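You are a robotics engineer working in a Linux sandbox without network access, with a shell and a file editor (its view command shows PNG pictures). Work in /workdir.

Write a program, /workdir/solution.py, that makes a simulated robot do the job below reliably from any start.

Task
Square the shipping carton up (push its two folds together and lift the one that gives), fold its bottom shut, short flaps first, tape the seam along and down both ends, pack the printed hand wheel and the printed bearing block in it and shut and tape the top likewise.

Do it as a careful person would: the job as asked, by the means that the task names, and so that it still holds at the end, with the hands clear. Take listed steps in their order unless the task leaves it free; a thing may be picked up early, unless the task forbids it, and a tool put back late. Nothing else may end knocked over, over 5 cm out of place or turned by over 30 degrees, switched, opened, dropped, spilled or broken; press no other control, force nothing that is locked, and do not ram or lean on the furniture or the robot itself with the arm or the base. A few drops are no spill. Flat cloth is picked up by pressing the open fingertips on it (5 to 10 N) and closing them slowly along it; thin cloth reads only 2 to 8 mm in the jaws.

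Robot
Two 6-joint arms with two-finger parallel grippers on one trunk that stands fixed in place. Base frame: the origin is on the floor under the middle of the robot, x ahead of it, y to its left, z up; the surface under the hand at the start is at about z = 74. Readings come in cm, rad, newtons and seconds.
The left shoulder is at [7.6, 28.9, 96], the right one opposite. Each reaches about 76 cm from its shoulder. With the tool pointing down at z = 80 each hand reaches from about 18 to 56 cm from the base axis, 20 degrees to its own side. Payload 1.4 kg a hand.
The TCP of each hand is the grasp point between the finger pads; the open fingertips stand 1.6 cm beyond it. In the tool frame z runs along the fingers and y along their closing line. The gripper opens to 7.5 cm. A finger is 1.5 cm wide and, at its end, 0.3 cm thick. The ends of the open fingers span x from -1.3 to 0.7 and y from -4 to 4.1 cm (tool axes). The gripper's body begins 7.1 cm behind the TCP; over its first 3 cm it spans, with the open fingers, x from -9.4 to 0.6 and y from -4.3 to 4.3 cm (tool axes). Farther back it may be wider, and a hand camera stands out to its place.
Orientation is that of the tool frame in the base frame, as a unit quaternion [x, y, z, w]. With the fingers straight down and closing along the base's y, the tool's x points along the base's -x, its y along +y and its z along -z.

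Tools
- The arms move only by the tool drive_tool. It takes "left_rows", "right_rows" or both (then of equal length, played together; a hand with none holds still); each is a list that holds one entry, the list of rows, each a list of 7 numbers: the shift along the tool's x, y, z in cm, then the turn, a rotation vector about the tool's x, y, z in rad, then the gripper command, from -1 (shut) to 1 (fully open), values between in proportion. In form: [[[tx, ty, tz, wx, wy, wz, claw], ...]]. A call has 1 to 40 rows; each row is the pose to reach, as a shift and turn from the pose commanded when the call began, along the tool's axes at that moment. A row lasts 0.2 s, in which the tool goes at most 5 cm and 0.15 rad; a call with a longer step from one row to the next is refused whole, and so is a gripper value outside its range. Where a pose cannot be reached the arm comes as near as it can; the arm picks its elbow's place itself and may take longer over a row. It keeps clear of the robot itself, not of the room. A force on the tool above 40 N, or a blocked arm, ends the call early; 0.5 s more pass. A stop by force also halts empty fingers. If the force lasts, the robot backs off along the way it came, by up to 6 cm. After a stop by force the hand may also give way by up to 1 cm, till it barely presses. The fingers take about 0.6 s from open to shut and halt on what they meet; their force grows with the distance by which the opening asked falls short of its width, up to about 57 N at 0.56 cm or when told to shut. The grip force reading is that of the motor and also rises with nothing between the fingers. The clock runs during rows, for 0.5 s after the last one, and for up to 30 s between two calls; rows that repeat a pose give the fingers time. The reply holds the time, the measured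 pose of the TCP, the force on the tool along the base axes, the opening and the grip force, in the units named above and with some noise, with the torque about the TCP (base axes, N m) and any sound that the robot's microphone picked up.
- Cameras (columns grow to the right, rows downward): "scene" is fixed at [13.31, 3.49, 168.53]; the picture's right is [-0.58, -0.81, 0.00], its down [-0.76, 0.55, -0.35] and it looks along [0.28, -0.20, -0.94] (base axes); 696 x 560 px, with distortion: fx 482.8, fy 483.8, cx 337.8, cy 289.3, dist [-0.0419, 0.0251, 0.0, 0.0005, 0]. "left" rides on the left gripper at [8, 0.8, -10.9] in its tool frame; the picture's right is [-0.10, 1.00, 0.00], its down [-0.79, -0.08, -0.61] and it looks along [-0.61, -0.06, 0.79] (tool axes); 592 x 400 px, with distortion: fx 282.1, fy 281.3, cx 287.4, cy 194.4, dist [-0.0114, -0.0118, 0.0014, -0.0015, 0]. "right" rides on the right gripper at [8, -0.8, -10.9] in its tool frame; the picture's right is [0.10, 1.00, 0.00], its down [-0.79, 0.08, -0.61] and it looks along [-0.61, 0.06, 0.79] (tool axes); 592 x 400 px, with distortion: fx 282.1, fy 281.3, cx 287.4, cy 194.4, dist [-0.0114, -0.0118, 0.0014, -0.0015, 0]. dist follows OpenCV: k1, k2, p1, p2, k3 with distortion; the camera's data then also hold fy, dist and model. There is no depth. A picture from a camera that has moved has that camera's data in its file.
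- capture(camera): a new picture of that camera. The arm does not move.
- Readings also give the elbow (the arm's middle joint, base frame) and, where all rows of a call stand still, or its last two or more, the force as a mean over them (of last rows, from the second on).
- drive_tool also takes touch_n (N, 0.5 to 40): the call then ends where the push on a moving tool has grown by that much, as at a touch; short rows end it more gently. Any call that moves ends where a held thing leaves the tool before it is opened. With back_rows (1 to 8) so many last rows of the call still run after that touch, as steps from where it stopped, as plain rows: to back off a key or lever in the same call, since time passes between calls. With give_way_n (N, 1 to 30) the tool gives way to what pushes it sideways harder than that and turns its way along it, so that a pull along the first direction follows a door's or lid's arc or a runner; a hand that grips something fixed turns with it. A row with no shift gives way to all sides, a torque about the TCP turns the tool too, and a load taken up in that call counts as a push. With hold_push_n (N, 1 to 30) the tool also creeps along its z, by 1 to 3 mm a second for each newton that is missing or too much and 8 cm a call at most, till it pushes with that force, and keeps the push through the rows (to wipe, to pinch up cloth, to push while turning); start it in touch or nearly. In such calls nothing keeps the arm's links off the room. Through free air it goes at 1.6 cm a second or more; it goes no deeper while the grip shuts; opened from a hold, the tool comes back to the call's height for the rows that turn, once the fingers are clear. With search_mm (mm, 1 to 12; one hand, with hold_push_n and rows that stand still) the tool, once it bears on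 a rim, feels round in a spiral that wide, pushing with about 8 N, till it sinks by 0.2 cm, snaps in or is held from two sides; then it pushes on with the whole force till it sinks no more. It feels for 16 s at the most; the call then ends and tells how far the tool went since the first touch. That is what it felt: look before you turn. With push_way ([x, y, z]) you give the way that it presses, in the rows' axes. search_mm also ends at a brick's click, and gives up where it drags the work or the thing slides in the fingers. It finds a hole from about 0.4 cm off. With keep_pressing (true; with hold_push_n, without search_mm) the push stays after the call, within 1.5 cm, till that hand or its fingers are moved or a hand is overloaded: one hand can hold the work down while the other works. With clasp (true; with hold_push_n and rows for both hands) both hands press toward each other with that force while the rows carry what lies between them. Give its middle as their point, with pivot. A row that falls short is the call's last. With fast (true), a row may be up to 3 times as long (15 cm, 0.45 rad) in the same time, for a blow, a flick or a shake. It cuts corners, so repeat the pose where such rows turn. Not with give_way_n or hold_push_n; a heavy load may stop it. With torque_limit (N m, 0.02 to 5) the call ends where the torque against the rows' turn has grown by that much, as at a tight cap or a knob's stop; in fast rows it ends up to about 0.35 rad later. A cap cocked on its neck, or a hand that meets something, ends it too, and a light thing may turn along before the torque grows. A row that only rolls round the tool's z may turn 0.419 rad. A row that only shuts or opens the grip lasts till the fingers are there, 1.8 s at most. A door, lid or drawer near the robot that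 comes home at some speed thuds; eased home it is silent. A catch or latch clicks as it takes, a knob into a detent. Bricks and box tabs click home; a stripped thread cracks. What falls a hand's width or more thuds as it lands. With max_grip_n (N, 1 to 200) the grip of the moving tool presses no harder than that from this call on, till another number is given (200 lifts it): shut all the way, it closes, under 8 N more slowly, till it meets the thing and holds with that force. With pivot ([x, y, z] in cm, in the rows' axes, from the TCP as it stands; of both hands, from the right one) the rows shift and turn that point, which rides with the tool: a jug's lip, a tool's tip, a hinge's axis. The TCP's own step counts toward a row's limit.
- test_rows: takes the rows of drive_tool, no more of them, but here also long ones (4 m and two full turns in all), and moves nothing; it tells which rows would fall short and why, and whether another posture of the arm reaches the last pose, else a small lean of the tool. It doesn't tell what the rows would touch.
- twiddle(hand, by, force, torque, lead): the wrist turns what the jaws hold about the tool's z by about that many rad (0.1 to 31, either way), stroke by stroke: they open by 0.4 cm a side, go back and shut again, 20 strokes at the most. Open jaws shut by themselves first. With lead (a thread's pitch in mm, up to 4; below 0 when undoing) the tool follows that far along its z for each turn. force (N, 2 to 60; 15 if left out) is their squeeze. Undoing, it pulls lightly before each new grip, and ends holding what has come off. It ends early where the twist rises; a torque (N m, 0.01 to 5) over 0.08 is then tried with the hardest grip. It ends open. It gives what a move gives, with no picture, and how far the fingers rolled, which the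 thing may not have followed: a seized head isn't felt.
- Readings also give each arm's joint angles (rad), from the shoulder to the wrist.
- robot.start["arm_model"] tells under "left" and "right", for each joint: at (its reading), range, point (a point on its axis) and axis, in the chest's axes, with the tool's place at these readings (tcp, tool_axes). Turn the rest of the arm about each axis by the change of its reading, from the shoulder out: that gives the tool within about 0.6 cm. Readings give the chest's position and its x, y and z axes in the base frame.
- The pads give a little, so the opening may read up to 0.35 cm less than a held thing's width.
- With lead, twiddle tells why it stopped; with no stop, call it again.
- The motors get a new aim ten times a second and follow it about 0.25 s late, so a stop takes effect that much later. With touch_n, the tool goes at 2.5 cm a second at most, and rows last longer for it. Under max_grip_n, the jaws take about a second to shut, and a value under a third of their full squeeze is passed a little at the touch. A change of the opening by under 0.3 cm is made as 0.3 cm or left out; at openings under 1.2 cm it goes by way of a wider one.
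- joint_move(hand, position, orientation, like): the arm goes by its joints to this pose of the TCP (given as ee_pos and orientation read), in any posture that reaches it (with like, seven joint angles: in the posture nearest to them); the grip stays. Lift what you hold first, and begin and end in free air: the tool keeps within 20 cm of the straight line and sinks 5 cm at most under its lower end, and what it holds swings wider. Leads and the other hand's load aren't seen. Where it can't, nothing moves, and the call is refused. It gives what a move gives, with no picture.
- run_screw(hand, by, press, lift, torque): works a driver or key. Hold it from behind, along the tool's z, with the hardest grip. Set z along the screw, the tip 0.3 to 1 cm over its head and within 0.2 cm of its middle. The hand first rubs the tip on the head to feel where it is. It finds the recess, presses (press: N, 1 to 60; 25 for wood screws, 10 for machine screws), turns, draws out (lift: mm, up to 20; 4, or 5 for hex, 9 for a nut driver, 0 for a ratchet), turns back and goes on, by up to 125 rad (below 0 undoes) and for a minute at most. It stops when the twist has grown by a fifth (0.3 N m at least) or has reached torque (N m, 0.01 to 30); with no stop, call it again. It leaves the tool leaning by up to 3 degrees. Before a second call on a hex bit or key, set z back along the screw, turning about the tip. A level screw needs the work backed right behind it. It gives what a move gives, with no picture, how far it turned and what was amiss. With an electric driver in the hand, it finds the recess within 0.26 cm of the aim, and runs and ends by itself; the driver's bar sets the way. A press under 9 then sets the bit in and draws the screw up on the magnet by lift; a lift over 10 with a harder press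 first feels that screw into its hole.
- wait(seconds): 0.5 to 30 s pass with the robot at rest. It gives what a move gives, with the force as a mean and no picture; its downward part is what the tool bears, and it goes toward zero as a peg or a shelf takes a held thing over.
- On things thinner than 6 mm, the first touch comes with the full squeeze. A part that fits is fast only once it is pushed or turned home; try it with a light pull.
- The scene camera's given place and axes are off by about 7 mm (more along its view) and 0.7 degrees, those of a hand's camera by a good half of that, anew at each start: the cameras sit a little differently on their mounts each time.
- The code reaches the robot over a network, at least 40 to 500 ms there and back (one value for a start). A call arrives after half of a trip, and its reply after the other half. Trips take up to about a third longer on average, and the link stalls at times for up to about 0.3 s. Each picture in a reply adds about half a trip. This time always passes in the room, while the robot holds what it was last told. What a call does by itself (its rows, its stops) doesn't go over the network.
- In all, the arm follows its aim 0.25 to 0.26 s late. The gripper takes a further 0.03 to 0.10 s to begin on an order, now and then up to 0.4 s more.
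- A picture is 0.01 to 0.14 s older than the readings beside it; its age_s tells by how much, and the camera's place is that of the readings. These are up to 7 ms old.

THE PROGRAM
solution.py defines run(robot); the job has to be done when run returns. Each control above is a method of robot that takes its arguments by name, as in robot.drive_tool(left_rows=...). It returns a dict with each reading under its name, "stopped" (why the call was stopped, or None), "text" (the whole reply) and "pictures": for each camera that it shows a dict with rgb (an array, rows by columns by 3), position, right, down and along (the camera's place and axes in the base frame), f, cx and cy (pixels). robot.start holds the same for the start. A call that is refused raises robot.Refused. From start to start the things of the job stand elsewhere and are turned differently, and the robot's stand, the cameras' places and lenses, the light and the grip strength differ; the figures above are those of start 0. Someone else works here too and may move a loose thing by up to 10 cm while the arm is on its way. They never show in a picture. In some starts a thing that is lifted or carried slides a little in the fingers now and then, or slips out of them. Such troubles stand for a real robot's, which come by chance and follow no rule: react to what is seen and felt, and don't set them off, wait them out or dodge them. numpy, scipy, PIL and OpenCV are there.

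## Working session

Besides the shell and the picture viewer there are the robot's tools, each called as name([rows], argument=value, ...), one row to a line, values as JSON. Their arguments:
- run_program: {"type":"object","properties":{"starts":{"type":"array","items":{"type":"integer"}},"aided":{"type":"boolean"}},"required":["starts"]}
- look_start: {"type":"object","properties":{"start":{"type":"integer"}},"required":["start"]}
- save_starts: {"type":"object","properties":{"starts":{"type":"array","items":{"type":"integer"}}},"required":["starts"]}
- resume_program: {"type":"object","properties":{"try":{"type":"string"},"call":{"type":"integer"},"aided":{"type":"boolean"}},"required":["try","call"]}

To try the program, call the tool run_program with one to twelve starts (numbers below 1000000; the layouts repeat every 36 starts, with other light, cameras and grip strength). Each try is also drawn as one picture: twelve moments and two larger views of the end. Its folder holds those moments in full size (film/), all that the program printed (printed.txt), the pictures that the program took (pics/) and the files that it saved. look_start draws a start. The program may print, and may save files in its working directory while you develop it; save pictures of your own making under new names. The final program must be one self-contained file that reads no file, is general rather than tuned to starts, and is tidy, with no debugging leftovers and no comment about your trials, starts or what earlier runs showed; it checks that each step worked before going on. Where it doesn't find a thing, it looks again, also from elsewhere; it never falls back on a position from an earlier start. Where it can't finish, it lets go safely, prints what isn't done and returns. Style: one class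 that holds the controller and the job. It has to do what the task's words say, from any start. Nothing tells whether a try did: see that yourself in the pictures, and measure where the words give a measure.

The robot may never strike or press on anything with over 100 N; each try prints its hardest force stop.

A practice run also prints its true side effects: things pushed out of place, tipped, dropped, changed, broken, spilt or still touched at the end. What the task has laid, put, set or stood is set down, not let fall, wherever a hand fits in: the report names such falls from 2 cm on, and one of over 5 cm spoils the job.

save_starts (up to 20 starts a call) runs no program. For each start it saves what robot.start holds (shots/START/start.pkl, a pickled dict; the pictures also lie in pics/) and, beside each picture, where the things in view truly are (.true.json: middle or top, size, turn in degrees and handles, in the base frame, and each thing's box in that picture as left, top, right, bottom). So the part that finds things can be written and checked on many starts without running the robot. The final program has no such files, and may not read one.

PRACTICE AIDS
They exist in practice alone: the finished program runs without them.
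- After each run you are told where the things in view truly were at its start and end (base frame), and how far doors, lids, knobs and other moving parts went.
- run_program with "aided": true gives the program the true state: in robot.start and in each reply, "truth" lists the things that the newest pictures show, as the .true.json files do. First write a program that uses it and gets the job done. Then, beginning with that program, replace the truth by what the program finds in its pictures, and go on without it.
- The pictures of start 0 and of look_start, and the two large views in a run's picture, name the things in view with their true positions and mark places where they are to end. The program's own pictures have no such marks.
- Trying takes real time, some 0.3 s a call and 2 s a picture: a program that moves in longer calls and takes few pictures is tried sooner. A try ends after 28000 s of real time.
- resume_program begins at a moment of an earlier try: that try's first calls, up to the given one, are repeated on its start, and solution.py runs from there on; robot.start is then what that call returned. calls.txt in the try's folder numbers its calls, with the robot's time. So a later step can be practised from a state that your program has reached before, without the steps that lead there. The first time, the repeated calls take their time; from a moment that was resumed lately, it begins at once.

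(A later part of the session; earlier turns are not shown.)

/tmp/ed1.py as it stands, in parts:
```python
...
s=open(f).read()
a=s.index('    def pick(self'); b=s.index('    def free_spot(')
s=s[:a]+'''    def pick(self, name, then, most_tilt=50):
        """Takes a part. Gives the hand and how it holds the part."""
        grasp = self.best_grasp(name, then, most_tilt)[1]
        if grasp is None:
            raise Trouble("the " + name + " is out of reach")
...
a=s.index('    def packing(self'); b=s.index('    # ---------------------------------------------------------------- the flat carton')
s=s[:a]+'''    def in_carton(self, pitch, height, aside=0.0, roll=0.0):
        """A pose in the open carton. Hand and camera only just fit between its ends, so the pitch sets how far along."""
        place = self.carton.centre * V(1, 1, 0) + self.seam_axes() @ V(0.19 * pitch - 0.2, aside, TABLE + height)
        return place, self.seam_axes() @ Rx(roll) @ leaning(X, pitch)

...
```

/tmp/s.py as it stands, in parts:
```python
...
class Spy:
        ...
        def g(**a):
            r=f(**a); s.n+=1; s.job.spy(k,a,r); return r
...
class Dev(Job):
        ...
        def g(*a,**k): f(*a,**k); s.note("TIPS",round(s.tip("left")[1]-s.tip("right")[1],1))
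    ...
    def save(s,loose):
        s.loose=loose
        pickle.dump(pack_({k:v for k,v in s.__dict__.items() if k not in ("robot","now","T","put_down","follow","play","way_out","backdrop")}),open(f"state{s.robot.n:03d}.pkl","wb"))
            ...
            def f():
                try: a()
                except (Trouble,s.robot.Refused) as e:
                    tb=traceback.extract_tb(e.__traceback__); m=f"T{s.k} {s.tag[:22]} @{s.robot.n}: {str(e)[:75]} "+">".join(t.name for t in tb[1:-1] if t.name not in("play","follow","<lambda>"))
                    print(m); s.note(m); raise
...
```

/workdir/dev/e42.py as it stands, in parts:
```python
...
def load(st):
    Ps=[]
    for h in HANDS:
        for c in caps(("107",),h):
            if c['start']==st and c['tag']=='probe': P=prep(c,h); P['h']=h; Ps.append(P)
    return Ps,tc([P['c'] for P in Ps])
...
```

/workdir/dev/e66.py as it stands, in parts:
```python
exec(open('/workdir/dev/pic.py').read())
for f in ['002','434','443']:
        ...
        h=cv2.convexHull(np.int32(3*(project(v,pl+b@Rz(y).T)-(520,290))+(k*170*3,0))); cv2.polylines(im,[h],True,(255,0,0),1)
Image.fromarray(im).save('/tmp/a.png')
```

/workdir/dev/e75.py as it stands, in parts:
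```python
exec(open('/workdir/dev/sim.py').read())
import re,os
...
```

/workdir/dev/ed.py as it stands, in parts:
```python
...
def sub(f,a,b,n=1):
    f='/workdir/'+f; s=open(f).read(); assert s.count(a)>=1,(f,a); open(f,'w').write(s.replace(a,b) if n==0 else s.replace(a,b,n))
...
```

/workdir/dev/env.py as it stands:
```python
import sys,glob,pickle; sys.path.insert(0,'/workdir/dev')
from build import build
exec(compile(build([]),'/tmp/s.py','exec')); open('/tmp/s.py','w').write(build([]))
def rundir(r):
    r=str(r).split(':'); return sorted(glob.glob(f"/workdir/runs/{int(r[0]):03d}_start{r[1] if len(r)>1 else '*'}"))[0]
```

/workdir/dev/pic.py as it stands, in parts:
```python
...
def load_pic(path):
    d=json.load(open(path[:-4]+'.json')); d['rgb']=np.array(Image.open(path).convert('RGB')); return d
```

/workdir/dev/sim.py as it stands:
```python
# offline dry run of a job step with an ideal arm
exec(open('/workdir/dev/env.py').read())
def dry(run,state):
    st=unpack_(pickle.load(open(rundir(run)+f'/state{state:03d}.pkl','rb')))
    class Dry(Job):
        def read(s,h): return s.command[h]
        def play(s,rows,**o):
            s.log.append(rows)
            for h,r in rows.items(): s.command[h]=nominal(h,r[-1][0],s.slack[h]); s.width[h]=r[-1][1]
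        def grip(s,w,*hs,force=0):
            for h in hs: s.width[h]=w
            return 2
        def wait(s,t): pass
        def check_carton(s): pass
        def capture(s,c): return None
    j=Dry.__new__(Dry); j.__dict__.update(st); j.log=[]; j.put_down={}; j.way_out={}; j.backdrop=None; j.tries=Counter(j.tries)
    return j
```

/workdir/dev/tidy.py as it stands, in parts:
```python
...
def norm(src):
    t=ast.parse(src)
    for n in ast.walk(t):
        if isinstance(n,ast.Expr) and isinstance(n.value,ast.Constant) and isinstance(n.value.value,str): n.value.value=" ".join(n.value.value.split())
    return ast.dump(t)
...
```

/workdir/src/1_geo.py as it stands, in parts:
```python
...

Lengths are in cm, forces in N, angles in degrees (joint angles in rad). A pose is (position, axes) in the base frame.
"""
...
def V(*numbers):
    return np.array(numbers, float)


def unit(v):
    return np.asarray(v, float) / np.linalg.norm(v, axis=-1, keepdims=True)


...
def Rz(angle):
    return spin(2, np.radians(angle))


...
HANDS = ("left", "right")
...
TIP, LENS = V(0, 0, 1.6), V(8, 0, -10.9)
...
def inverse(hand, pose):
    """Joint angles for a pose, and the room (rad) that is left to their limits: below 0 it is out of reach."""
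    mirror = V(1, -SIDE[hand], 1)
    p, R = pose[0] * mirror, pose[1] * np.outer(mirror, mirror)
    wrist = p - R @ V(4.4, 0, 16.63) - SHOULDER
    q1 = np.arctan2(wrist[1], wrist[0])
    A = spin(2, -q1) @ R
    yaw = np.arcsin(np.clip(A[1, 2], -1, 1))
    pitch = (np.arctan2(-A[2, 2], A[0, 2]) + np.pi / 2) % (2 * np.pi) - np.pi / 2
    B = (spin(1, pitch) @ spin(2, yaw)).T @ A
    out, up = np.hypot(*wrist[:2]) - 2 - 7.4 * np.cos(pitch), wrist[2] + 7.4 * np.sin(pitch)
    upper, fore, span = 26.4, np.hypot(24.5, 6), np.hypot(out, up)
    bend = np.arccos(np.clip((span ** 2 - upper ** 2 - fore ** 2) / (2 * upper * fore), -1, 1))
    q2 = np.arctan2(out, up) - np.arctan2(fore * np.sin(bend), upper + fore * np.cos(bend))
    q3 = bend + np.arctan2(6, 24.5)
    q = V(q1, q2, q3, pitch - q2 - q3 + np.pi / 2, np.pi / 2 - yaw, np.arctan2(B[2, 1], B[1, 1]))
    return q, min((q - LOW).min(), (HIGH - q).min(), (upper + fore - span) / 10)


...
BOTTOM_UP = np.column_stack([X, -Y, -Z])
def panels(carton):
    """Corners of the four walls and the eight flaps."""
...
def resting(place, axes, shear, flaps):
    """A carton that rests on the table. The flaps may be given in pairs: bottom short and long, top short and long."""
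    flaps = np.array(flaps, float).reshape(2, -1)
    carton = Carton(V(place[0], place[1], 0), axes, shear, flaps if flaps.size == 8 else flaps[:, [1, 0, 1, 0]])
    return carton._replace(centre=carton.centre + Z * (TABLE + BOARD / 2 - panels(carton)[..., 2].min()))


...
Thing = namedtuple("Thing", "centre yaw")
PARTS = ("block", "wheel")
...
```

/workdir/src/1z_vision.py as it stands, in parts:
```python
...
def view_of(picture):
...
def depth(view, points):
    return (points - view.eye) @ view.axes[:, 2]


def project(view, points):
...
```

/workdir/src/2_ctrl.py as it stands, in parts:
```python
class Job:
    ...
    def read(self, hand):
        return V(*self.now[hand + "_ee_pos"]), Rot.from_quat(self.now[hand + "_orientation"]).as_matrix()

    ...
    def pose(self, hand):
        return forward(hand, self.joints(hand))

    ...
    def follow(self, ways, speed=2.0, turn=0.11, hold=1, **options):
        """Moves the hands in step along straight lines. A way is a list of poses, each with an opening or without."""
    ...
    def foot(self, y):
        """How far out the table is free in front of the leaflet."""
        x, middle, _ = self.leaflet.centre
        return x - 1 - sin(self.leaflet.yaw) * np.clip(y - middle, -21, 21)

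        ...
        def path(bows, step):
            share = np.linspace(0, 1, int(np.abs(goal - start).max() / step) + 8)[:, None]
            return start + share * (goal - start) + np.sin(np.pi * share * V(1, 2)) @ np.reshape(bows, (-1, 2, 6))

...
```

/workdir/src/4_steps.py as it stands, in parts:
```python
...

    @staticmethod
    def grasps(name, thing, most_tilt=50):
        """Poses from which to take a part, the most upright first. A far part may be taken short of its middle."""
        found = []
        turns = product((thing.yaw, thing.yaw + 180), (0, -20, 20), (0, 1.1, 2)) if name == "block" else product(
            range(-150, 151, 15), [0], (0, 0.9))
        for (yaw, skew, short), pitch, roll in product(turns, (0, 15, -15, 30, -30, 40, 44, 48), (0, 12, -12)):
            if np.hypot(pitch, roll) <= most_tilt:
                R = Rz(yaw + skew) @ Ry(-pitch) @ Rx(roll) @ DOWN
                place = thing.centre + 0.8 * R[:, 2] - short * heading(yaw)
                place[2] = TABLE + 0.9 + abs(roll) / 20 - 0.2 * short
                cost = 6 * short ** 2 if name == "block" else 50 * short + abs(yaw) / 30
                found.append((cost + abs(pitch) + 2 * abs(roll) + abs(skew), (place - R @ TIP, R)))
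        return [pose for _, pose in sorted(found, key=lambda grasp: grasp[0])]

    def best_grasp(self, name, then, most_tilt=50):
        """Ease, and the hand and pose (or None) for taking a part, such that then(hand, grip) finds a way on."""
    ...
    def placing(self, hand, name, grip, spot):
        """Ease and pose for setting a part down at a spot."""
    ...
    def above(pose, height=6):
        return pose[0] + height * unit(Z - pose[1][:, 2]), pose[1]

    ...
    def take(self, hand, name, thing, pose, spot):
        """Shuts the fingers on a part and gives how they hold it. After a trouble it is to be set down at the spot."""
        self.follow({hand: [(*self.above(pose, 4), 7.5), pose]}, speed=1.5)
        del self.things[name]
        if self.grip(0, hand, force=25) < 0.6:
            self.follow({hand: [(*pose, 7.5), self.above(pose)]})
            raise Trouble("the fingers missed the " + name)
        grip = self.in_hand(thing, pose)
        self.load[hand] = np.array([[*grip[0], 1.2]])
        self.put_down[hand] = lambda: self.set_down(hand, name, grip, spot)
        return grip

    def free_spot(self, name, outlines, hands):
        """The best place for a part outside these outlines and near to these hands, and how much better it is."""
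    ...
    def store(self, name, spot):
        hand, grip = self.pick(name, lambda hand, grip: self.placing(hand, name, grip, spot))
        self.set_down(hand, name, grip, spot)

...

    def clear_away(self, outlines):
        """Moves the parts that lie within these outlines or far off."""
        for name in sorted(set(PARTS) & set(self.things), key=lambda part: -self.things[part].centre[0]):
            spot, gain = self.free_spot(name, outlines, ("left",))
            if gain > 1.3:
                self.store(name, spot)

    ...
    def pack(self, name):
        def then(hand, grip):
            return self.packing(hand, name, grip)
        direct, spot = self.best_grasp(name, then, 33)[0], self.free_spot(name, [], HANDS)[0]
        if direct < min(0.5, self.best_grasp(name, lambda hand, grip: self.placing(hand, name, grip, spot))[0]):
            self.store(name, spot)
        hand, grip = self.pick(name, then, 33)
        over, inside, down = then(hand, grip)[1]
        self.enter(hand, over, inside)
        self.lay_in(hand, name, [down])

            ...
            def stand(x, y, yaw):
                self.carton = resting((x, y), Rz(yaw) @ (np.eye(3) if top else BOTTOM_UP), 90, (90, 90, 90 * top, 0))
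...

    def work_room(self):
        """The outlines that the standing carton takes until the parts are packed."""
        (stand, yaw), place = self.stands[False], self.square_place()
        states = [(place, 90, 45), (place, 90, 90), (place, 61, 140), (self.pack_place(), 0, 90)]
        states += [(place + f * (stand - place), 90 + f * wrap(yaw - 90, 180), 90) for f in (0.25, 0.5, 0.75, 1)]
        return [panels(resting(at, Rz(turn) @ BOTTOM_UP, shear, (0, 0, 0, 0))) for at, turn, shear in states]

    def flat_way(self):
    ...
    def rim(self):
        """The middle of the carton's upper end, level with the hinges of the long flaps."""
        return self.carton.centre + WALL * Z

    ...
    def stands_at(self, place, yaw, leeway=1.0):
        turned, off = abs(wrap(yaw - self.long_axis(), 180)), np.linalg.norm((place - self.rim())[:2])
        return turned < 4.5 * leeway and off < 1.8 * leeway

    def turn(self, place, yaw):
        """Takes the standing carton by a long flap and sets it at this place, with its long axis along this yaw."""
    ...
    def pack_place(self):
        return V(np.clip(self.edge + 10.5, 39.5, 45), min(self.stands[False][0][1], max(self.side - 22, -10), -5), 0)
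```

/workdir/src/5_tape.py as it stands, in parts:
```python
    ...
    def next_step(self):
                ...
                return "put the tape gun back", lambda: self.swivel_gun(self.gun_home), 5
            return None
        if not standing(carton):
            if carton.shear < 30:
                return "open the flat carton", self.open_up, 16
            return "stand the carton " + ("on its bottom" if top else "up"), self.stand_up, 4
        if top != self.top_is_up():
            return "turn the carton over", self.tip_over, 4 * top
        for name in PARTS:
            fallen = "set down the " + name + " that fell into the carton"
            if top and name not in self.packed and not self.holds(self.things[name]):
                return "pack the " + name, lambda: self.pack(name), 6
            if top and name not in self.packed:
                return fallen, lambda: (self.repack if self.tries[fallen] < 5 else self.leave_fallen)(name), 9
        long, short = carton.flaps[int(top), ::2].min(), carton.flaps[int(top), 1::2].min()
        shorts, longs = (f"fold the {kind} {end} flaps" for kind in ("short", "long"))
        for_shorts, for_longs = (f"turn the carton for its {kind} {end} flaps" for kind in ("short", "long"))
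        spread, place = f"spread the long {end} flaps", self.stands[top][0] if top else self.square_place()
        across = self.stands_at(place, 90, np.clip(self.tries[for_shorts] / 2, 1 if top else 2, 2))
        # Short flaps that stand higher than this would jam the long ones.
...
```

```bash
cd /workdir && cat > /tmp/t4.py <<'E'
exec(open('/workdir/dev/pic.py').read())
def tile(f,c=None,r=16):
    p=load_pic(f)
    if c is None: im=cv2.resize(p['rgb'],(300,240))
    else:
        v=view_of(p); px=project(v,V(*c)); k=r*v.lens[0]/depth(v,V(*c))
        im=cv2.resize(cv2.getRectSubPix(p['rgb'],(int(2.5*k),int(2*k)),tuple(map(float,px))),(300,240),interpolation=cv2.INTER_CUBIC)
    im=np.uint8(255*(im/255)**0.7)
    cv2.putText(im,f.split('start')[1].replace('/pics',''),(3,16),0,.5,(0,255,255),1); return im
ims=[tile(f'/workdir/runs/134_start380/pics/{n}_scene.png',(33,-3,76),19) for n in ('031','059','071','085','125','139','161','197','295','297','303','314')]
ims+=[tile('/workdir/runs/134_start384/pics/032_scene.png',(68,0,75),10),tile('/workdir/runs/134_start384/pics/035_left.png'),tile('/workdir/runs/134_start384/pics/043_scene.png',(68,0,75),10),tile('/workdir/runs/134_start380/pics/316_right.png')]
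Image.fromarray(np.vstack([np.hstack(ims[i:i+4]) for i in range(0,len(ims),4)])).save('/tmp/a.png')
E
python3 /tmp/t4.py; sed -n 423,454p src/4_steps.py
```

```text
    def stands_at(self, place, yaw, leeway=1.0):
        turned, off = abs(wrap(yaw - self.long_axis(), 180)), np.linalg.norm((place - self.rim())[:2])
        return turned < 4.5 * leeway and off < 1.8 * leeway

    def turn(self, place, yaw):
        """Takes the standing carton by a long flap and sets it at this place, with its long axis along this yaw."""
        start, options = self.rim(), []
        shift = (place - start) * V(1, 1, 0)
        least = wrap(yaw - self.long_axis(), 180)
        for twist, hand, wall, lean, tilt in product([least] + [least - np.sign(least) * 180] * int(abs(least) > 50),
                                                     HANDS[::-1], (1, -1), (1, -1), (25, 12, 38)):
            along = heading(self.long_axis())
            R = leaning(lean * along, tilt)
            bent = self.flap(wall * np.cross(along, Z))
            spot = wall * (SHORT - 3 * sin(bent)) * np.cross(Z, along) - 2 * lean * along + 6.2 * Z
            way = [(start + spot + 4.5 * Z - 2 * lean * along, R, 4.9), (start + spot, R, 4.9)]
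            way += [(start + f * shift + Rz(f * twist) @ spot + min(1, 8 * f, 8 - 8 * f) * Z, Rz(f * twist) @ R, 0)
                    for f in np.linspace(0.1, 1, 10)]
            way.append((way[-1][0] + 4.2 * Z - Rz(twist) @ along * 2 * lean, way[-1][1], 4.9))
            cost = abs(twist) / 1000 + abs(tilt - 25) / 200 + max(abs(bent) - 10, 0) / 8
            options.append((self.ease(hand, way, 4.9) - cost, hand, way, twist))
        _, hand, way, twist = top_rated(options)
        self.give_room(hand)
        self.travel({hand: way[0]})
        self.check_carton()
        self.follow({hand: way[1:2]}, speed=1.5)
        self.pinch(hand)
        self.follow({hand: way[2:-1]}, speed=1.5, turn=0.1, hold=2)
        self.grip(4.9, hand)
        self.follow({hand: way[-1:]}, speed=1.5, hold=0)
        self.carton = self.carton._replace(centre=self.carton.centre + shift, axes=Rz(twist) @ self.carton.axes)
```

View /tmp/a.png

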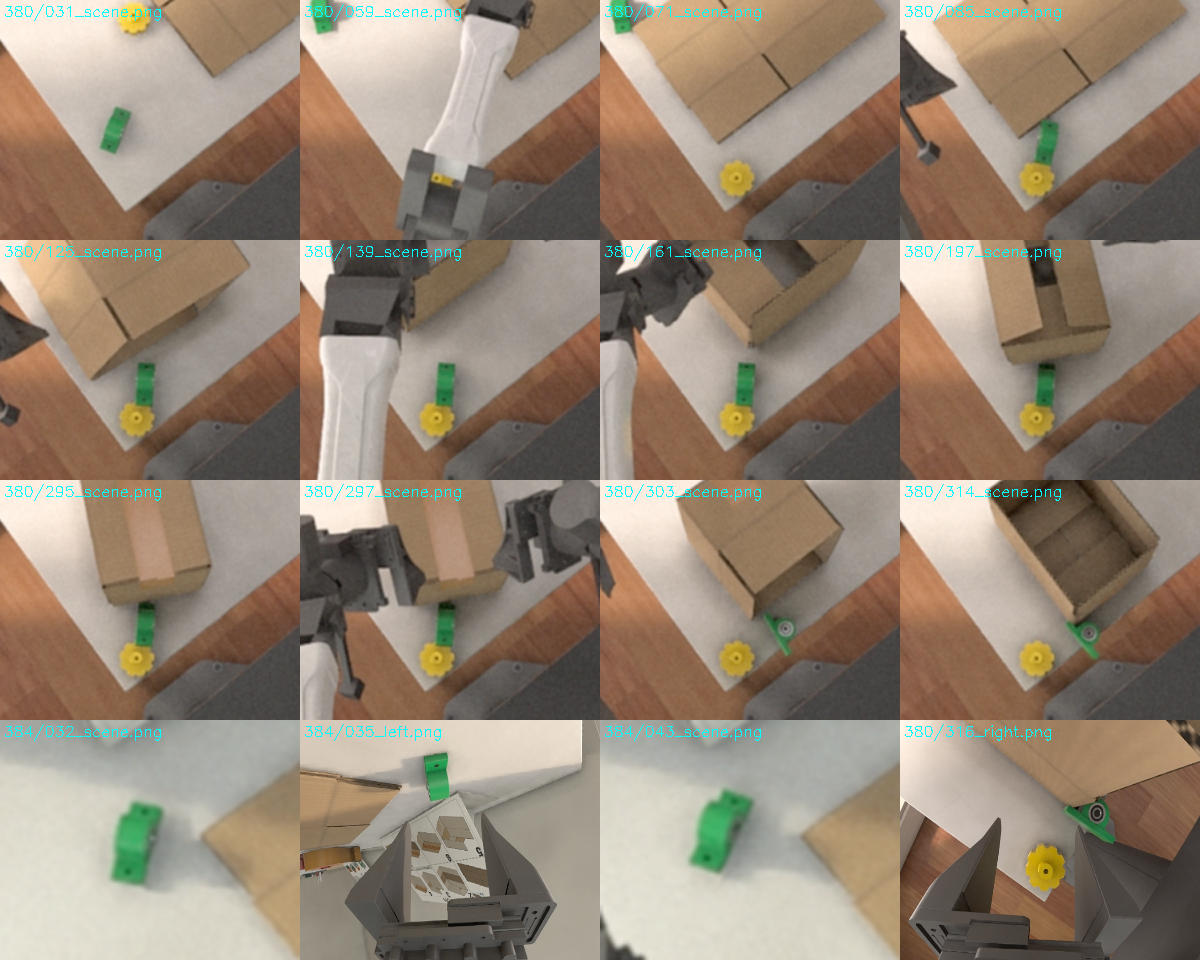

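```bash
cd /workdir && sed -n 236,250p src/1z_vision.py; grep -n "^BALLS" -A12 src/1_geo.py; grep -n "^LOW\|^TIP\|^SHOULDER\|^LONG" src/1_geo.py; sed -n 303,312p src/4_steps.py; sed -n 355,394p src/4_steps.py; for d in $(ls -d runs/* | tail -150); do [ -f $d/log.txt ] && echo -n "${d#runs/} "; done
```

```text
# How things look: colours, each with the convex bodies that have it, from the table under the thing's middle.
HANDLE, LEAN = brick((-15.3, -2.3), (-3, -0.7), (1.1, 4.5)), 26.6
BLOCK = [brick((-3.6, 3.6), (-1.4, 1.4), (0, 0.8)), drum(0, 1.7, 1.7, (-1.4, 1.4))[:, [0, 2, 1]]]
LOOKS = {
    "block": [(green, BLOCK)],
    "block on its side": [(green, [body @ Rx(90).T + V(0, 1.7, 1.4) for body in BLOCK])],
    "wheel": [(yellow, [drum(0, 0, 2.5, (0, 1.8)), drum(0, 0, 0.9, (1.8, 3))])],
    "gun": [(red, [HANDLE, drum(3.6, 0.75, 3.7, (5.5,))]), (red_or_orange, [HANDLE, drum(3.6, 0.75, 5.4, (0.5, 5.4))])],
    "flat carton": [(card_colour,
                     [brick((x, x + 12.4), (y, y + 12.2), (0.6,)) for x in (-12.4, 0) for y in (-18.3, -6.1, 6.1)])],
    "leaflet": [(printed, [brick((0,), (y - 4.2, y + 4.2), zs) @ Ry(LEAN).T
                           for y in (-15.4, -5.1, 5.1, 15.4) for zs in ((3.5, 10.5), (16, 24))])]}
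YAWS = {"block": range(-90, 90, 20), "wheel": [0], "gun": range(-180, 180, 15)}

120:BALLS = [np.array(balls, float) for balls in (
121-    [(0, 0, 7, 5), (0, 0, 13, 4.5), (0, 0, 19, 4.5), (0, 0, 26.4, 5.5)],
122-    [(4, 0, 5, 5), (10, 0, 6, 4), (15, 0, 6, 3.8), (20, 0, 6, 3.8), (24.5, 0, 6, 4.5)],
123-    [(3.7, 0, 3, 4.2), (7.4, 0, 0, 3.8), (7.4, 0, 6, 3.8)],
124-    [(-4.4, 0, -13.5, 3.4), (-4.4, 0, -10.3, 3.2), (-8.2, 0, -9, 2), (-1.5, 2.4, -7.5, 2.3), (-1.5, -2.4, -7.5, 2.3),
125-     (-4.5, 2.6, -7.5, 2.2), (-4.5, -2.6, -7.5, 2.2), (-7.4, 2.4, -7.2, 2.3), (-7.4, -2.4, -7.2, 2.3),
126-     (0.5, 0, -12.3, 1.5), (3, 0, -12.3, 1.5), (5.5, 0, -12.3, 1.5), (8.4, -0.8, -12.2, 2.2)],
127-    [(0, 0.2, 0.9, 0.8), (-0.4, 0.4, -0.7, 1.2), (-1.2, 0.7, -2.6, 1.7), (-1.2, 1.1, -5, 1.8), (-3.4, 1.1, -4.4, 1.8),
128-     (-6.6, 1.1, -5.9, 1.8)])]
129-RADII = np.concatenate([balls[:, 3] for balls in BALLS + BALLS[-1:]])
130-
131-
132-def links(hand, q):
109:SHOULDER = V(6, -30, 96)
110:LOW = V(-2.583, -1.536, 0.035, -1.536, 0.035, -2.059)
116:TIP, LENS = V(0, 0, 1.6), V(8, 0, -10.9)
222:LONG, SHORT, WALL, FLAP, BOARD = 10.68, 7.68, 4.8, 7.6, 0.35
        return self.tip(hand)

    def open_up(self):
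        way = self.flat_way()
        self.make_room(way)
        if len(way) > 1:
            self.slide_along(way)
        else:
            self.crease_height = 0.3 + (self.crease_height + self.open_flat(self.crease_height) - 0.3) % 1.1

    def stand_up(self):
        """Takes the lying carton by the uppermost flap of its near end and stands it on its far end."""
        carton, options = self.carton, []
        taped = carton.axes[0, 2] < 0
        away = carton.axes[:, 2] * (-1 if taped else 1)
        if taped:
            end, deep, tall, back = self.pack_place(), 2 * LONG, 2 * WALL - 0.4, 0
        else:
            end, deep, tall = self.square_place(), 2 * SHORT * sin(carton.shear), FLAP + 2 * WALL
            back = SHORT * cos(carton.shear)
        yaw = azimuth(away)
        for hand, aside, steep, flat in product(
                HANDS[::-1], (0,) if taped else (0, 2.5, -2.5), (80, 74), (10, 16, 22, 30)):
            def hold(share, tipped, pitch, lift=0.0, width=0.0, out=0.0):
                R = Rz(yaw * (1 - share)) @ Ry(min(pitch, steep)) @ frame(X, SIDE[hand] * Y)
                swing = deep * sin(min(tipped, flat - 10)) * away
                hinge = ((1 - share) * (first + swing) + share * last) * V(1, 1, 0)
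                height = TABLE + BOARD / 2 + deep * cos(tipped) + tall * sin(tipped) + lift
                return hinge + height * Z - (4.9 + out) * R[:, 2], R, width
            first = carton.centre + Rz(yaw) @ V(0.4 * taped - WALL, aside - back, 0)
            last = end + V(deep / 2, aside - back, 0)
            sink = 0.4 - 4.9 * sin(flat)
            way = [hold(0, 0, flat + 14, sink + 3, 7, 5.5), hold(0, 0, flat + 7, sink - 1.8, 7, 5.5),
                   hold(0, 0, flat, sink, 7), hold(0, 0, flat, sink, 2.5), hold(0, flat - 10, flat),
                   hold(0.1, flat - 2, flat), hold(0.35, 36, 40, 0.5), hold(0.55, 52, 55, 1),
                   hold(0.75, 70, 72, 1.5), hold(1, 90, 80, 2.5), hold(1, 90, 80, 1.6)]
            leave = [hold(1, 90, 76, 0, 4.5, 3), hold(1, 90, 66, 0, 4.5, 5.5), hold(1, 90, 59, 2.3, 2.5, 7.7)]
            options.append((self.ease(hand, way + leave, 4.5) - flat / 100 - abs(aside) / 100, hand, way, leave))
        _, hand, way, leave = top_rated(options)
        self.give_room(hand)
        self.travel({hand: way[0]})
        self.check_carton()
        self.follow({hand: way[1:4]}, speed=1.5, hold=0)
        self.follow({hand: way[4:5]}, speed=1, hold=0, max_grip_n=30)
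        self.pinch(hand)
        self.follow({hand: way[5:]}, speed=1.2, turn=0.08, hold=2)
        self.grip(4.5, hand)
        self.follow({hand: leave}, speed=1.5, hold=0)
        self.carton = resting(end, Ry(90) @ Rz(-yaw) @ carton.axes, carton.shear, carton.flaps)

109_start125 109_start126 109_start127 110_start113 110_start116 110_start118 110_start124 110_start126 110_start127 111_start124 111_start129 111_start130 111_start131 111_start132 111_start133 111_start134 111_start135 111_start136 111_start137 111_start138 111_start139 112_start132 112_start140 112_start141 112_start142 112_start143 112_start144 112_start145 112_start146 112_start147 112_start148 112_start149 112_start150 113_start142 114_start101 114_start105 114_start108 114_start151 114_start152 114_start153 114_start176 114_start179 114_start195 114_start197 115_start179 116_start179 117_start179 118_start151 119_start151 121_start305 121_start312 121_start313 121_start314 121_start315 121_start316 121_start317 121_start318 121_start319 121_start320 121_start321 121_start322 122_start312 122_start323 122_start324 122_start325 122_start326 122_start327 122_start328 122_start329 122_start330 122_start331 122_start332 122_start333 124_start337 126_start337 128_start337 128_start345 128_start346 128_start347 128_start348 128_start349 130_start357 131_start351 131_start357 131_start393 131_start429 133_start368 133_start371 
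```

```bash
cd /workdir && cat > /tmp/t5.py <<'E'
exec(open('/workdir/dev/sim.py').read())
import os
from multiprocessing import Pool
# parts when the carton has just been stood up, in earlier aided tries
runs={}
for d in sorted(glob.glob('/workdir/runs/1[0-3]*_start*')):
    if not os.path.exists(d+'/log.txt'): continue
    m=re.search(r'STEP \d+ stand the carton up call \d+.*?STEP \d+ (?!stand)[^\n]* call (\d+)',open(d+'/log.txt').read(),re.S)
    if m and os.path.exists(d+f'/state{int(m[1]):03d}.pkl'): runs[int(d.split('start')[1])%36]=(d.split('/')[-1].replace('_start',':'),int(m[1]))
def one(k):
    j=dry(*runs[k]); stand,yaw=j.stands[False]
    room=j.work_room()+[panels(resting(at,Rz(t)@BOTTOM_UP,90,(0,0,0,0))) for at,t in ((V(33,stand[1],0),0),(stand-4*X,yaw/2))]
    out=f"{k:2d} {runs[k][0]} edge{j.edge:.0f} side{j.side:.0f} st{stand[0]:.0f},{stand[1]:.0f},{yaw} "
    for n in PARTS:
        spot,gain=j.free_spot(n,room,("left",)); t=j.things[n]
        out+=f" | {n[0]} {t.centre[0]:.0f},{t.centre[1]:.0f} g{gain:.1f}"
        if gain>1.3: out+=f" ->{spot[0]:.0f},{spot[1]:.0f} e{j.best_grasp(n,lambda h,g:j.placing(h,n,g,spot))[0]:.1f}"
    return out
print("\n".join(Pool(4).map(one,sorted(runs))))
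E
python3 /tmp/t5.py; ls -d runs/*start{24,60,96,132,168,204,312,348} 2>/dev/null | tr '\n' ' '; for d in runs/111_start132 runs/112_start132 runs/121_start312 runs/122_start312; do echo $d; grep -n -A8 "CLOSE block" $d/log.txt | grep -v "c=\[" | head -7 | cut -c1-150; done
```

```text
runs/111_start132 runs/112_start132 runs/121_start312 runs/122_start312 runs/128_start348 runs/111_start132
76:  # CLOSE block [61.2  5.3 75.7] -48 [0.8 0.  0. ]
77-[33] drive t=71.3 l6 [60.3  5.1 77.6] F[-5.1  2.8 -0.4] w7.49 
79-[34] drive t=75.3 l5 [60.5  5.  77.7] F[ 4.2 -1.3  2.1] w2.69 
81-[35] drive t=76.7 l4 [59.4  6.1 83.3] F[ 5.4 -1.1 -0.3] w2.69 
83-[36] drive t=78.8 l8 [40.4 11.6 83.7] F[ 3.7 -0.6 -0.8] w2.69 
runs/112_start132
62:  # CLOSE block [68.8 -0.8 75.7] -49 [ 0.6 -0.1  0. ]
63-[28] drive t=60.6 l6 [66.2  0.7 78.2] F[-5.4  2.2  1.2] w7.49 
65-[29] drive t=64.6 l5 [66.   0.7 77.9] F[ 4.  -1.3 -0.5] w2.69 
67-[30] drive t=66.0 l4 [63.7  2.2 83. ] F[ 4.1 -1.6 -1.3] w2.69 
69-[31] drive t=68.7 l11 [37.7 14.2 83.2] F[ 1.1 -0.5 -2.4] w2.69 
--
618:  # CLOSE block [44.1 12.6 75.7] -27 [0.3 0.1 0. ]
runs/121_start312
62:  # CLOSE block [68.4 -0.5 75.7] -48 [0.2 0.2 0. ]
63-[28] drive t=72.4 l6 [65.6  0.8 78.5] F[-3.2  2.1  0.4] w7.51 
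65-[29] drive t=77.7 l5 [65.6  0.9 78.4] F[ 1.4 -0.1  0.2] w0.0 
67-[30] drive t=80.1 l5 [63.5  2.1 83.6] F[ 3.8 -1.9 -0.4] w7.48 
69-  # T1 open the flat carton @30: the fingers missed the block open_up>make_room>clear_away>store>pick
70-  # LOOSE
--
runs/122_start312
62:  # CLOSE block [68.4 -0.4 75.7] -49 [0.2 0.3 0. ]
63-[28] drive t=72.6 l6 [66.3  0.  78.3] F[-0.3  0.4  0.1] w7.51 
65-[29] drive t=76.9 l5 [66.3  0.1 78.1] F[ 4.4 -2.3  0.5] w2.75 
67-[30] drive t=78.6 l3 [65.1  0.9 80.8] F[ 3.9 -2.1 -1.8] w2.75 
69-[31] drive t=82.0 l10 [56.2 10.2 81. ] F[ 2.8 -1.4 -1.5] w2.75 
--
613:  # CLOSE block [57.2  4.  75.7] -35 [0.2 0.5 0. ]multiprocessing.pool.RemoteTraceback: 
"""
Traceback (most recent call last):
  File "/tmp/t5.py", line 17, in one
    if gain>1.3: out+=f" ->{spot[0]:.0f},{spot[1]:.0f} e{j.best_grasp(n,lambda h,g:j.placing(h,n,g,spot))[0]:.1f}"
                                                         ~~~~~~~~~~~~^^^^^^^^^^^^^^^^^^^^^^^^^^^^^^^^^^^^
  File "/tmp/s.py", line 1119, in best_grasp
    for by, other in self.failed_grasps)
                     ^^^^^^^^^^^^^^^^^^
AttributeError: 'Dry' object has no attribute 'failed_grasps'
"""

The above exception was the direct cause of the following exception:

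Traceback (most recent call last):
  File "/tmp/t5.py", line 19, in <module>
    print("\n".join(Pool(4).map(one,sorted(runs))))
                    ~~~~~~~~~~~^^^^^^^^^^^^^^^^^^
AttributeError: 'Dry' object has no attribute 'failed_grasps'
```

```bash
cd /workdir && sed -i 's/j=dry(\*runs\[k\]);/j=dry(*runs[k]); j.failed_grasps=[];/' /tmp/t5.py && python3 /tmp/t5.py
```

```text
 0 122:324 edge25 side15 st42,-7,-25  | b 55,9 g0.2 | w 30,6 g1.4 ->30,8 e0.8
 1 122:325 edge24 side14 st42,-7,-25  | b 52,9 g0.0 | w 29,8 g0.0
 2 122:326 edge24 side30 st42,-8,-25  | b 30,27 g0.6 | w 60,24 g0.2
 3 122:327 edge25 side10 st42,-7,-25  | b 55,6 g0.4 | w 30,5 g1.7 ->45,6 e0.9
 4 122:328 edge24 side25 st42,-8,-25  | b 27,21 g1.1 | w 28,12 g0.9
 5 122:329 edge24 side10 st42,-7,-25  | b 55,5 g0.4 | w 30,2 g4.5 ->46,6 e0.9
 6 122:330 edge30 side10 st43,-7,-25  | b 61,4 g-0.5 | w 53,4 g0.9
 7 122:331 edge20 side20 st42,-7,-25  | b 54,15 g0.0 | w 30,13 g0.0
 8 133:368 edge30 side15 st42,-7,-25  | b 33,12 g0.1 | w 54,11 g0.4
 9 122:333 edge30 side20 st43,-7,-25  | b 58,16 g0.6 | w 35,16 g0.6
10 110:118 edge35 side14 st46,-9,-28  | b 43,11 g0.6 | w 55,8 g0.0
11 133:371 edge34 side10 st46,-9,-28  | b 53,7 g0.2 | w 45,7 g0.1
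12 104:120 edge29 side30 st42,-7,-25  | b 56,17 g0.0 | w 43,24 g0.0
13 128:337 edge19 side20 st42,-7,-25  | b 57,16 g0.5 | w 26,12 g0.7
14 104:122 edge19 side26 st42,-7,-25  | b 56,17 g0.0 | w 29,18 g0.1
15 114:195 edge25 side24 st42,-7,-25  | b 56,16 g0.0 | w 36,14 g0.6
16 111:124 edge24 side10 st42,-7,-25  | b 27,7 g2.5 ->52,5 e0.9 | w 62,7 g2.2 ->54,5 e0.9
17 121:305 edge24 side10 st42,-7,-25  | b 54,5 g0.1 | w 29,4 g2.3 ->46,6 e0.9
18 110:126 edge25 side20 st42,-7,-25  | b 54,14 g0.0 | w 32,10 g0.0
19 110:127 edge24 side15 st42,-7,-25  | b 56,11 g0.7 | w 30,10 g0.2
20 106:128 edge25 side10 st42,-7,-25  | b 28,-30 g3.9 ->51,5 e0.9 | w 29,4 g4.4 ->51,4 e0.8
21 128:345 edge25 side24 st42,-7,-25  | b 29,21 g0.7 | w 29,6 g2.2 ->31,8 e1.0
22 128:346 edge34 side21 st46,-9,-28  | b 57,12 g0.1 | w 39,15 g0.1
23 128:347 edge24 side25 st42,-7,-25  | b 38,19 g0.0 | w 53,18 g0.0
24 128:348 edge34 side15 st46,-9,-28  | b 60,9 g-0.1 | w 52,12 g0.7
25 128:349 edge29 side15 st42,-7,-25  | b 56,9 g0.1 | w 40,11 g0.1
26 121:314 edge24 side11 st42,-7,-25  | b 55,6 g0.3 | w 30,5 g2.4 ->31,8 e1.0
27 131:351 edge24 side25 st42,-7,-25  | b 57,20 g0.0 | w 31,18 g0.0
28 121:316 edge25 side25 st42,-7,-25  | b 37,19 g0.0 | w 58,19 g0.0
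29 121:317 edge24 side25 st42,-7,-25  | b 56,20 g0.0 | w 31,18 g0.0
30 121:318 edge30 side22 st43,-7,-25  | b 39,16 g0.0 | w 48,14 g0.0
31 121:319 edge19 side26 st42,-7,-25  | b 55,20 g0.1 | w 30,16 g0.0
32 121:320 edge24 side20 st42,-7,-25  | b 56,11 g0.3 | w 31,9 g0.0
33 131:429 edge19 side30 st39,-15,-34  | b 46,24 g0.0 | w 32,24 g0.0
34 121:322 edge30 side10 st42,-7,-25  | b 55,6 g0.2 | w 33,7 g-0.1
35 122:323 edge29 side16 st42,-7,-25  | b 43,13 g0.1 | w 52,10 g0.0
```

```bash
cd /workdir && cat > /tmp/e.py <<'E'
import sys; sys.path.insert(0,'/workdir/dev')
from ed import *
f='src/4_steps.py'
sub(f,'''        turns = product((thing.yaw, thing.yaw + 180), (0, -20, 20), (0, 1.1, 2)) if name == "block" else product(
            range(-150, 151, 15), [0], (0, 0.9))
''','''        turns = product(range(-150, 151, 15), [0], (0, 0.9)) if name == "wheel" else product(
            (thing.yaw, thing.yaw + 180), (0, -20, 20), (0, 1.1, 2, 2.6, 3.2))
''')
sub(f,'''abs(roll) / 20 - 0.2 * short
                cost = 6 * short ** 2 if name == "block" else 50 * short + abs(yaw) / 30
''','''abs(roll) / 20 - 0.2 * min(short, 2)
                cost = 6 * short ** 2 + 60 * (short > 2) if name == "block" else 50 * short + abs(yaw) / 30
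''')
sub(f,'''        self.follow({hand: [(*self.above(pose, 4), 7.5), pose]}, speed=1.5)
        del self.things[name]
''','''        p, R = pose
        sink = np.clip((thing.centre - p - R @ TIP)[:2] @ R[:2, 2], 0, 0.8)  # a part's rim is low: rest on the table
        self.follow({hand: [(*self.above(pose, 4), 7.5), (p - sink * Z, R)]}, speed=1.5)
        del self.things[name]
''')
sub(f,'''    def clear_away(self, outlines):
''','''    def clear_away(self, outlines, least_gain=1.3):
''')
sub(f,"            if gain > 1.3:","            if gain > least_gain:")
sub(f,'''        direct, spot = self.best_grasp(name, then, 33)[0], self.free_spot(name, [], HANDS)[0]
        if direct < min(0.5, self.best_grasp(name, lambda hand, grip: self.placing(hand, name, grip, spot))[0]):
            self.store(name, spot)
''','''        place = self.pack_place()
        direct, spot = self.best_grasp(name, then, 33)[0], self.free_spot(name, [self.outline(place, 0)], HANDS)[0]
        if direct < min(0.5, self.best_grasp(name, lambda hand, grip: self.placing(hand, name, grip, spot))[0]):
            self.store(name, spot)
            if not self.stands_at(place, 0, 2):
                return self.turn(place, 0)
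        elif direct <= 0:  # the carton stands in the hand's way
            aside = self.rim() + 6 * unit((self.rim() - self.things[name].centre) * V(1, 1, 0))
            return self.turn(np.clip(aside, V(self.edge + 9, -22, 0), V(self.foot(aside[1]) - 13, self.side - 9, 0)), 0)
''')
sub(f,'''    def work_room(self):
''','''    @staticmethod
    def outline(place, yaw, shear=90):
        return panels(resting(place, Rz(yaw) @ BOTTOM_UP, shear, (0, 0, 0, 0)))

    def work_room(self):
''')
sub(f,'''        return [panels(resting(at, Rz(turn) @ BOTTOM_UP, shear, (0, 0, 0, 0))) for at, turn, shear in states]
''','''        return [self.outline(*state) for state in states]

    def tipping_room(self):
        """The outlines that the carton sweeps as it is tipped over."""
        stand, yaw = self.stands[False]
        return [self.outline(stand - 4 * X, yaw / 2), self.outline(V(33, stand[1], 0), 0)]
''')
f='src/5_tape.py'
sub(f,'''        for name in PARTS:
            fallen =''','''        clear = "move the parts out of the carton's way"
        if not self.tries[clear]:
            return clear, lambda: self.clear_away(self.work_room() + self.tipping_room(), 2), 1
        for name in PARTS:
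            fallen =''')
sub(f,'lambda: self.pack(name), 6','lambda: self.pack(name), 8')
E
python3 /tmp/e.py && python3 dev/tidy.py; cat > /tmp/t6.py <<'E'
exec(open('/workdir/dev/sim.py').read())
d=rundir('122:329'); L=open(d+'/log.txt').read()
n=int(re.search(r'STEP \d+ pack the block call (\d+)',L)[1])
for c,yaw in ((V(25.6,-3,75.4),4),(V(27,-10,75.7),80),(V(40,0.5,75.7),0),(V(53,-10,75.7),90),(V(38,-21,75.7),10)):
    j=dry('122:329',n); j.failed_grasps=[]; j.seen_close=None
    j.things['block']=Thing(c,yaw); j.things['wheel']=Thing(V(27.6,5.6,75.5),0)
    j.see_close=lambda h,n:j.things[n]; j.find=lambda n:None; j.settle=lambda h:None; j.pinch=lambda *h:None
    j.now={h+k:v for h in HANDS for k,v in (("_width",2),("_grasp_force",0))}
    out=[]
    for i in range(5):
        t=time.time()
        try: j.pack('block')
        except Trouble as e: out.append(str(e))
        out.append(f"c{j.carton.centre[:2]} b{j.things['block'].centre[:2] if 'block' in j.things else '-'} {time.time()-t:.1f}s")
        if 'block' in j.packed: break
    print(c,out)
j=dry('128:348',int(re.search(r'STEP 1 .* call (\d+)',open(rundir('128:348')+'/log.txt').read())[1])); j.failed_grasps=[]
for c,yaw in ((V(68.2,-.7,75.7),129),(V(69.9,-.4,75.7),120),(V(70.4,-.4,75.7),120)):
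    j.things['block']=Thing(c,yaw); t=time.time(); e,g=j.best_grasp('block',lambda h,g:j.placing(h,'block',g,V(55,9,75.7)))
    print(c,e,g and (g[0],(g[1][0]+g[1][1]@TIP-c)@Rz(yaw)),time.time()-t)
E
python3 /tmp/t6.py
```

```text
[25.6 -3.  75.4] ['c[ 44.3 -12. ] b[25.6 -3. ] 1.9s', 'c[ 44.3 -12. ] b- 2.2s']
[ 27.  -10.   75.7] ['c[44.9 -9.1] b[ 27. -10.] 1.6s', 'c[44.9 -9.1] b- 1.2s']
[40.   0.5 75.7] ['c[ 38.2 -15.4] b[40.   0.5] 1.5s', 'c[ 38.2 -15.4] b- 0.9s']
[ 53.  -10.   75.7] ['c[33.  -9.2] b[ 53. -10.] 1.4s', 'c[33.  -9.2] b- 1.2s']
[ 38.  -21.   75.7] ['c[38.9 -9.4] b- 1.1s']
[68.2 -0.7 75.7] 0.7666880592267423 ('left', array([ 0.5, -0.2, -0.4])) 0.052130937576293945
[69.9 -0.4 75.7] 0.9356678028202292 ('left', array([ 2.7, -0.4, -0.6])) 0.09903907775878906
[70.4 -0.4 75.7] 0.6326725782735708 ('left', array([ 2.7, -0.4, -0.6])) 0.09340119361877441
```

```bash
cd /workdir && python3 - <<'E'
import sys; sys.path.insert(0,'/workdir/dev')
from ed import *
sub('src/4_steps.py','''        sink = np.clip((thing.centre - p - R @ TIP)[:2] @ R[:2, 2], 0, 0.8)  # a part's rim is low: rest on the table
''','''        short = (thing.centre - p - R @ TIP)[:2] @ R[:2, 2]
        sink = np.clip(2.5 * short, 0, 0.9)  # a part is low at its rim, so there the fingers rest on the table
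''')
import json
e=json.load(open('/workdir/runs/134_start380/pics/000_scene.json'))['position']; print(e)
open('/workdir/dev/x79.py','w').write(f'''class Stage(Dev):
    def __init__(s,robot):
        super().__init__(robot)
        if np.linalg.norm(s.eye-V(*{e}))<0.05: s.tries["move the parts out of the carton's way"]=1; print("no second clearing")
    def grasps(s,name,thing,most_tilt=50):
        g=Job.grasps(name,thing,most_tilt)
        if name=="block" and thing.centre[0]>65 and thing.centre[1]>1.5:
            g=[(p,R) for p,R in g if np.linalg.norm((p+R@TIP-thing.centre)[:2])>2.3 and R[2,2]>-0.8]
        return g
    def take(s,hand,name,thing,pose,spot):
        print("take",name,hand,thing.centre,"tip",(pose[0]+pose[1]@TIP-thing.centre),"call",s.robot.n); return super().take(hand,name,thing,pose,spot)
    def turn(s,place,yaw):
        if "pack" in s.tag: print("turn in pack",place)
        super().turn(place,yaw)
''')
E
python3 dev/build.py exp=x79 cls=Stage stop=turn_the_carton_for_its_short_top
```

```text
[19.67, 8.07, 180.96]
```

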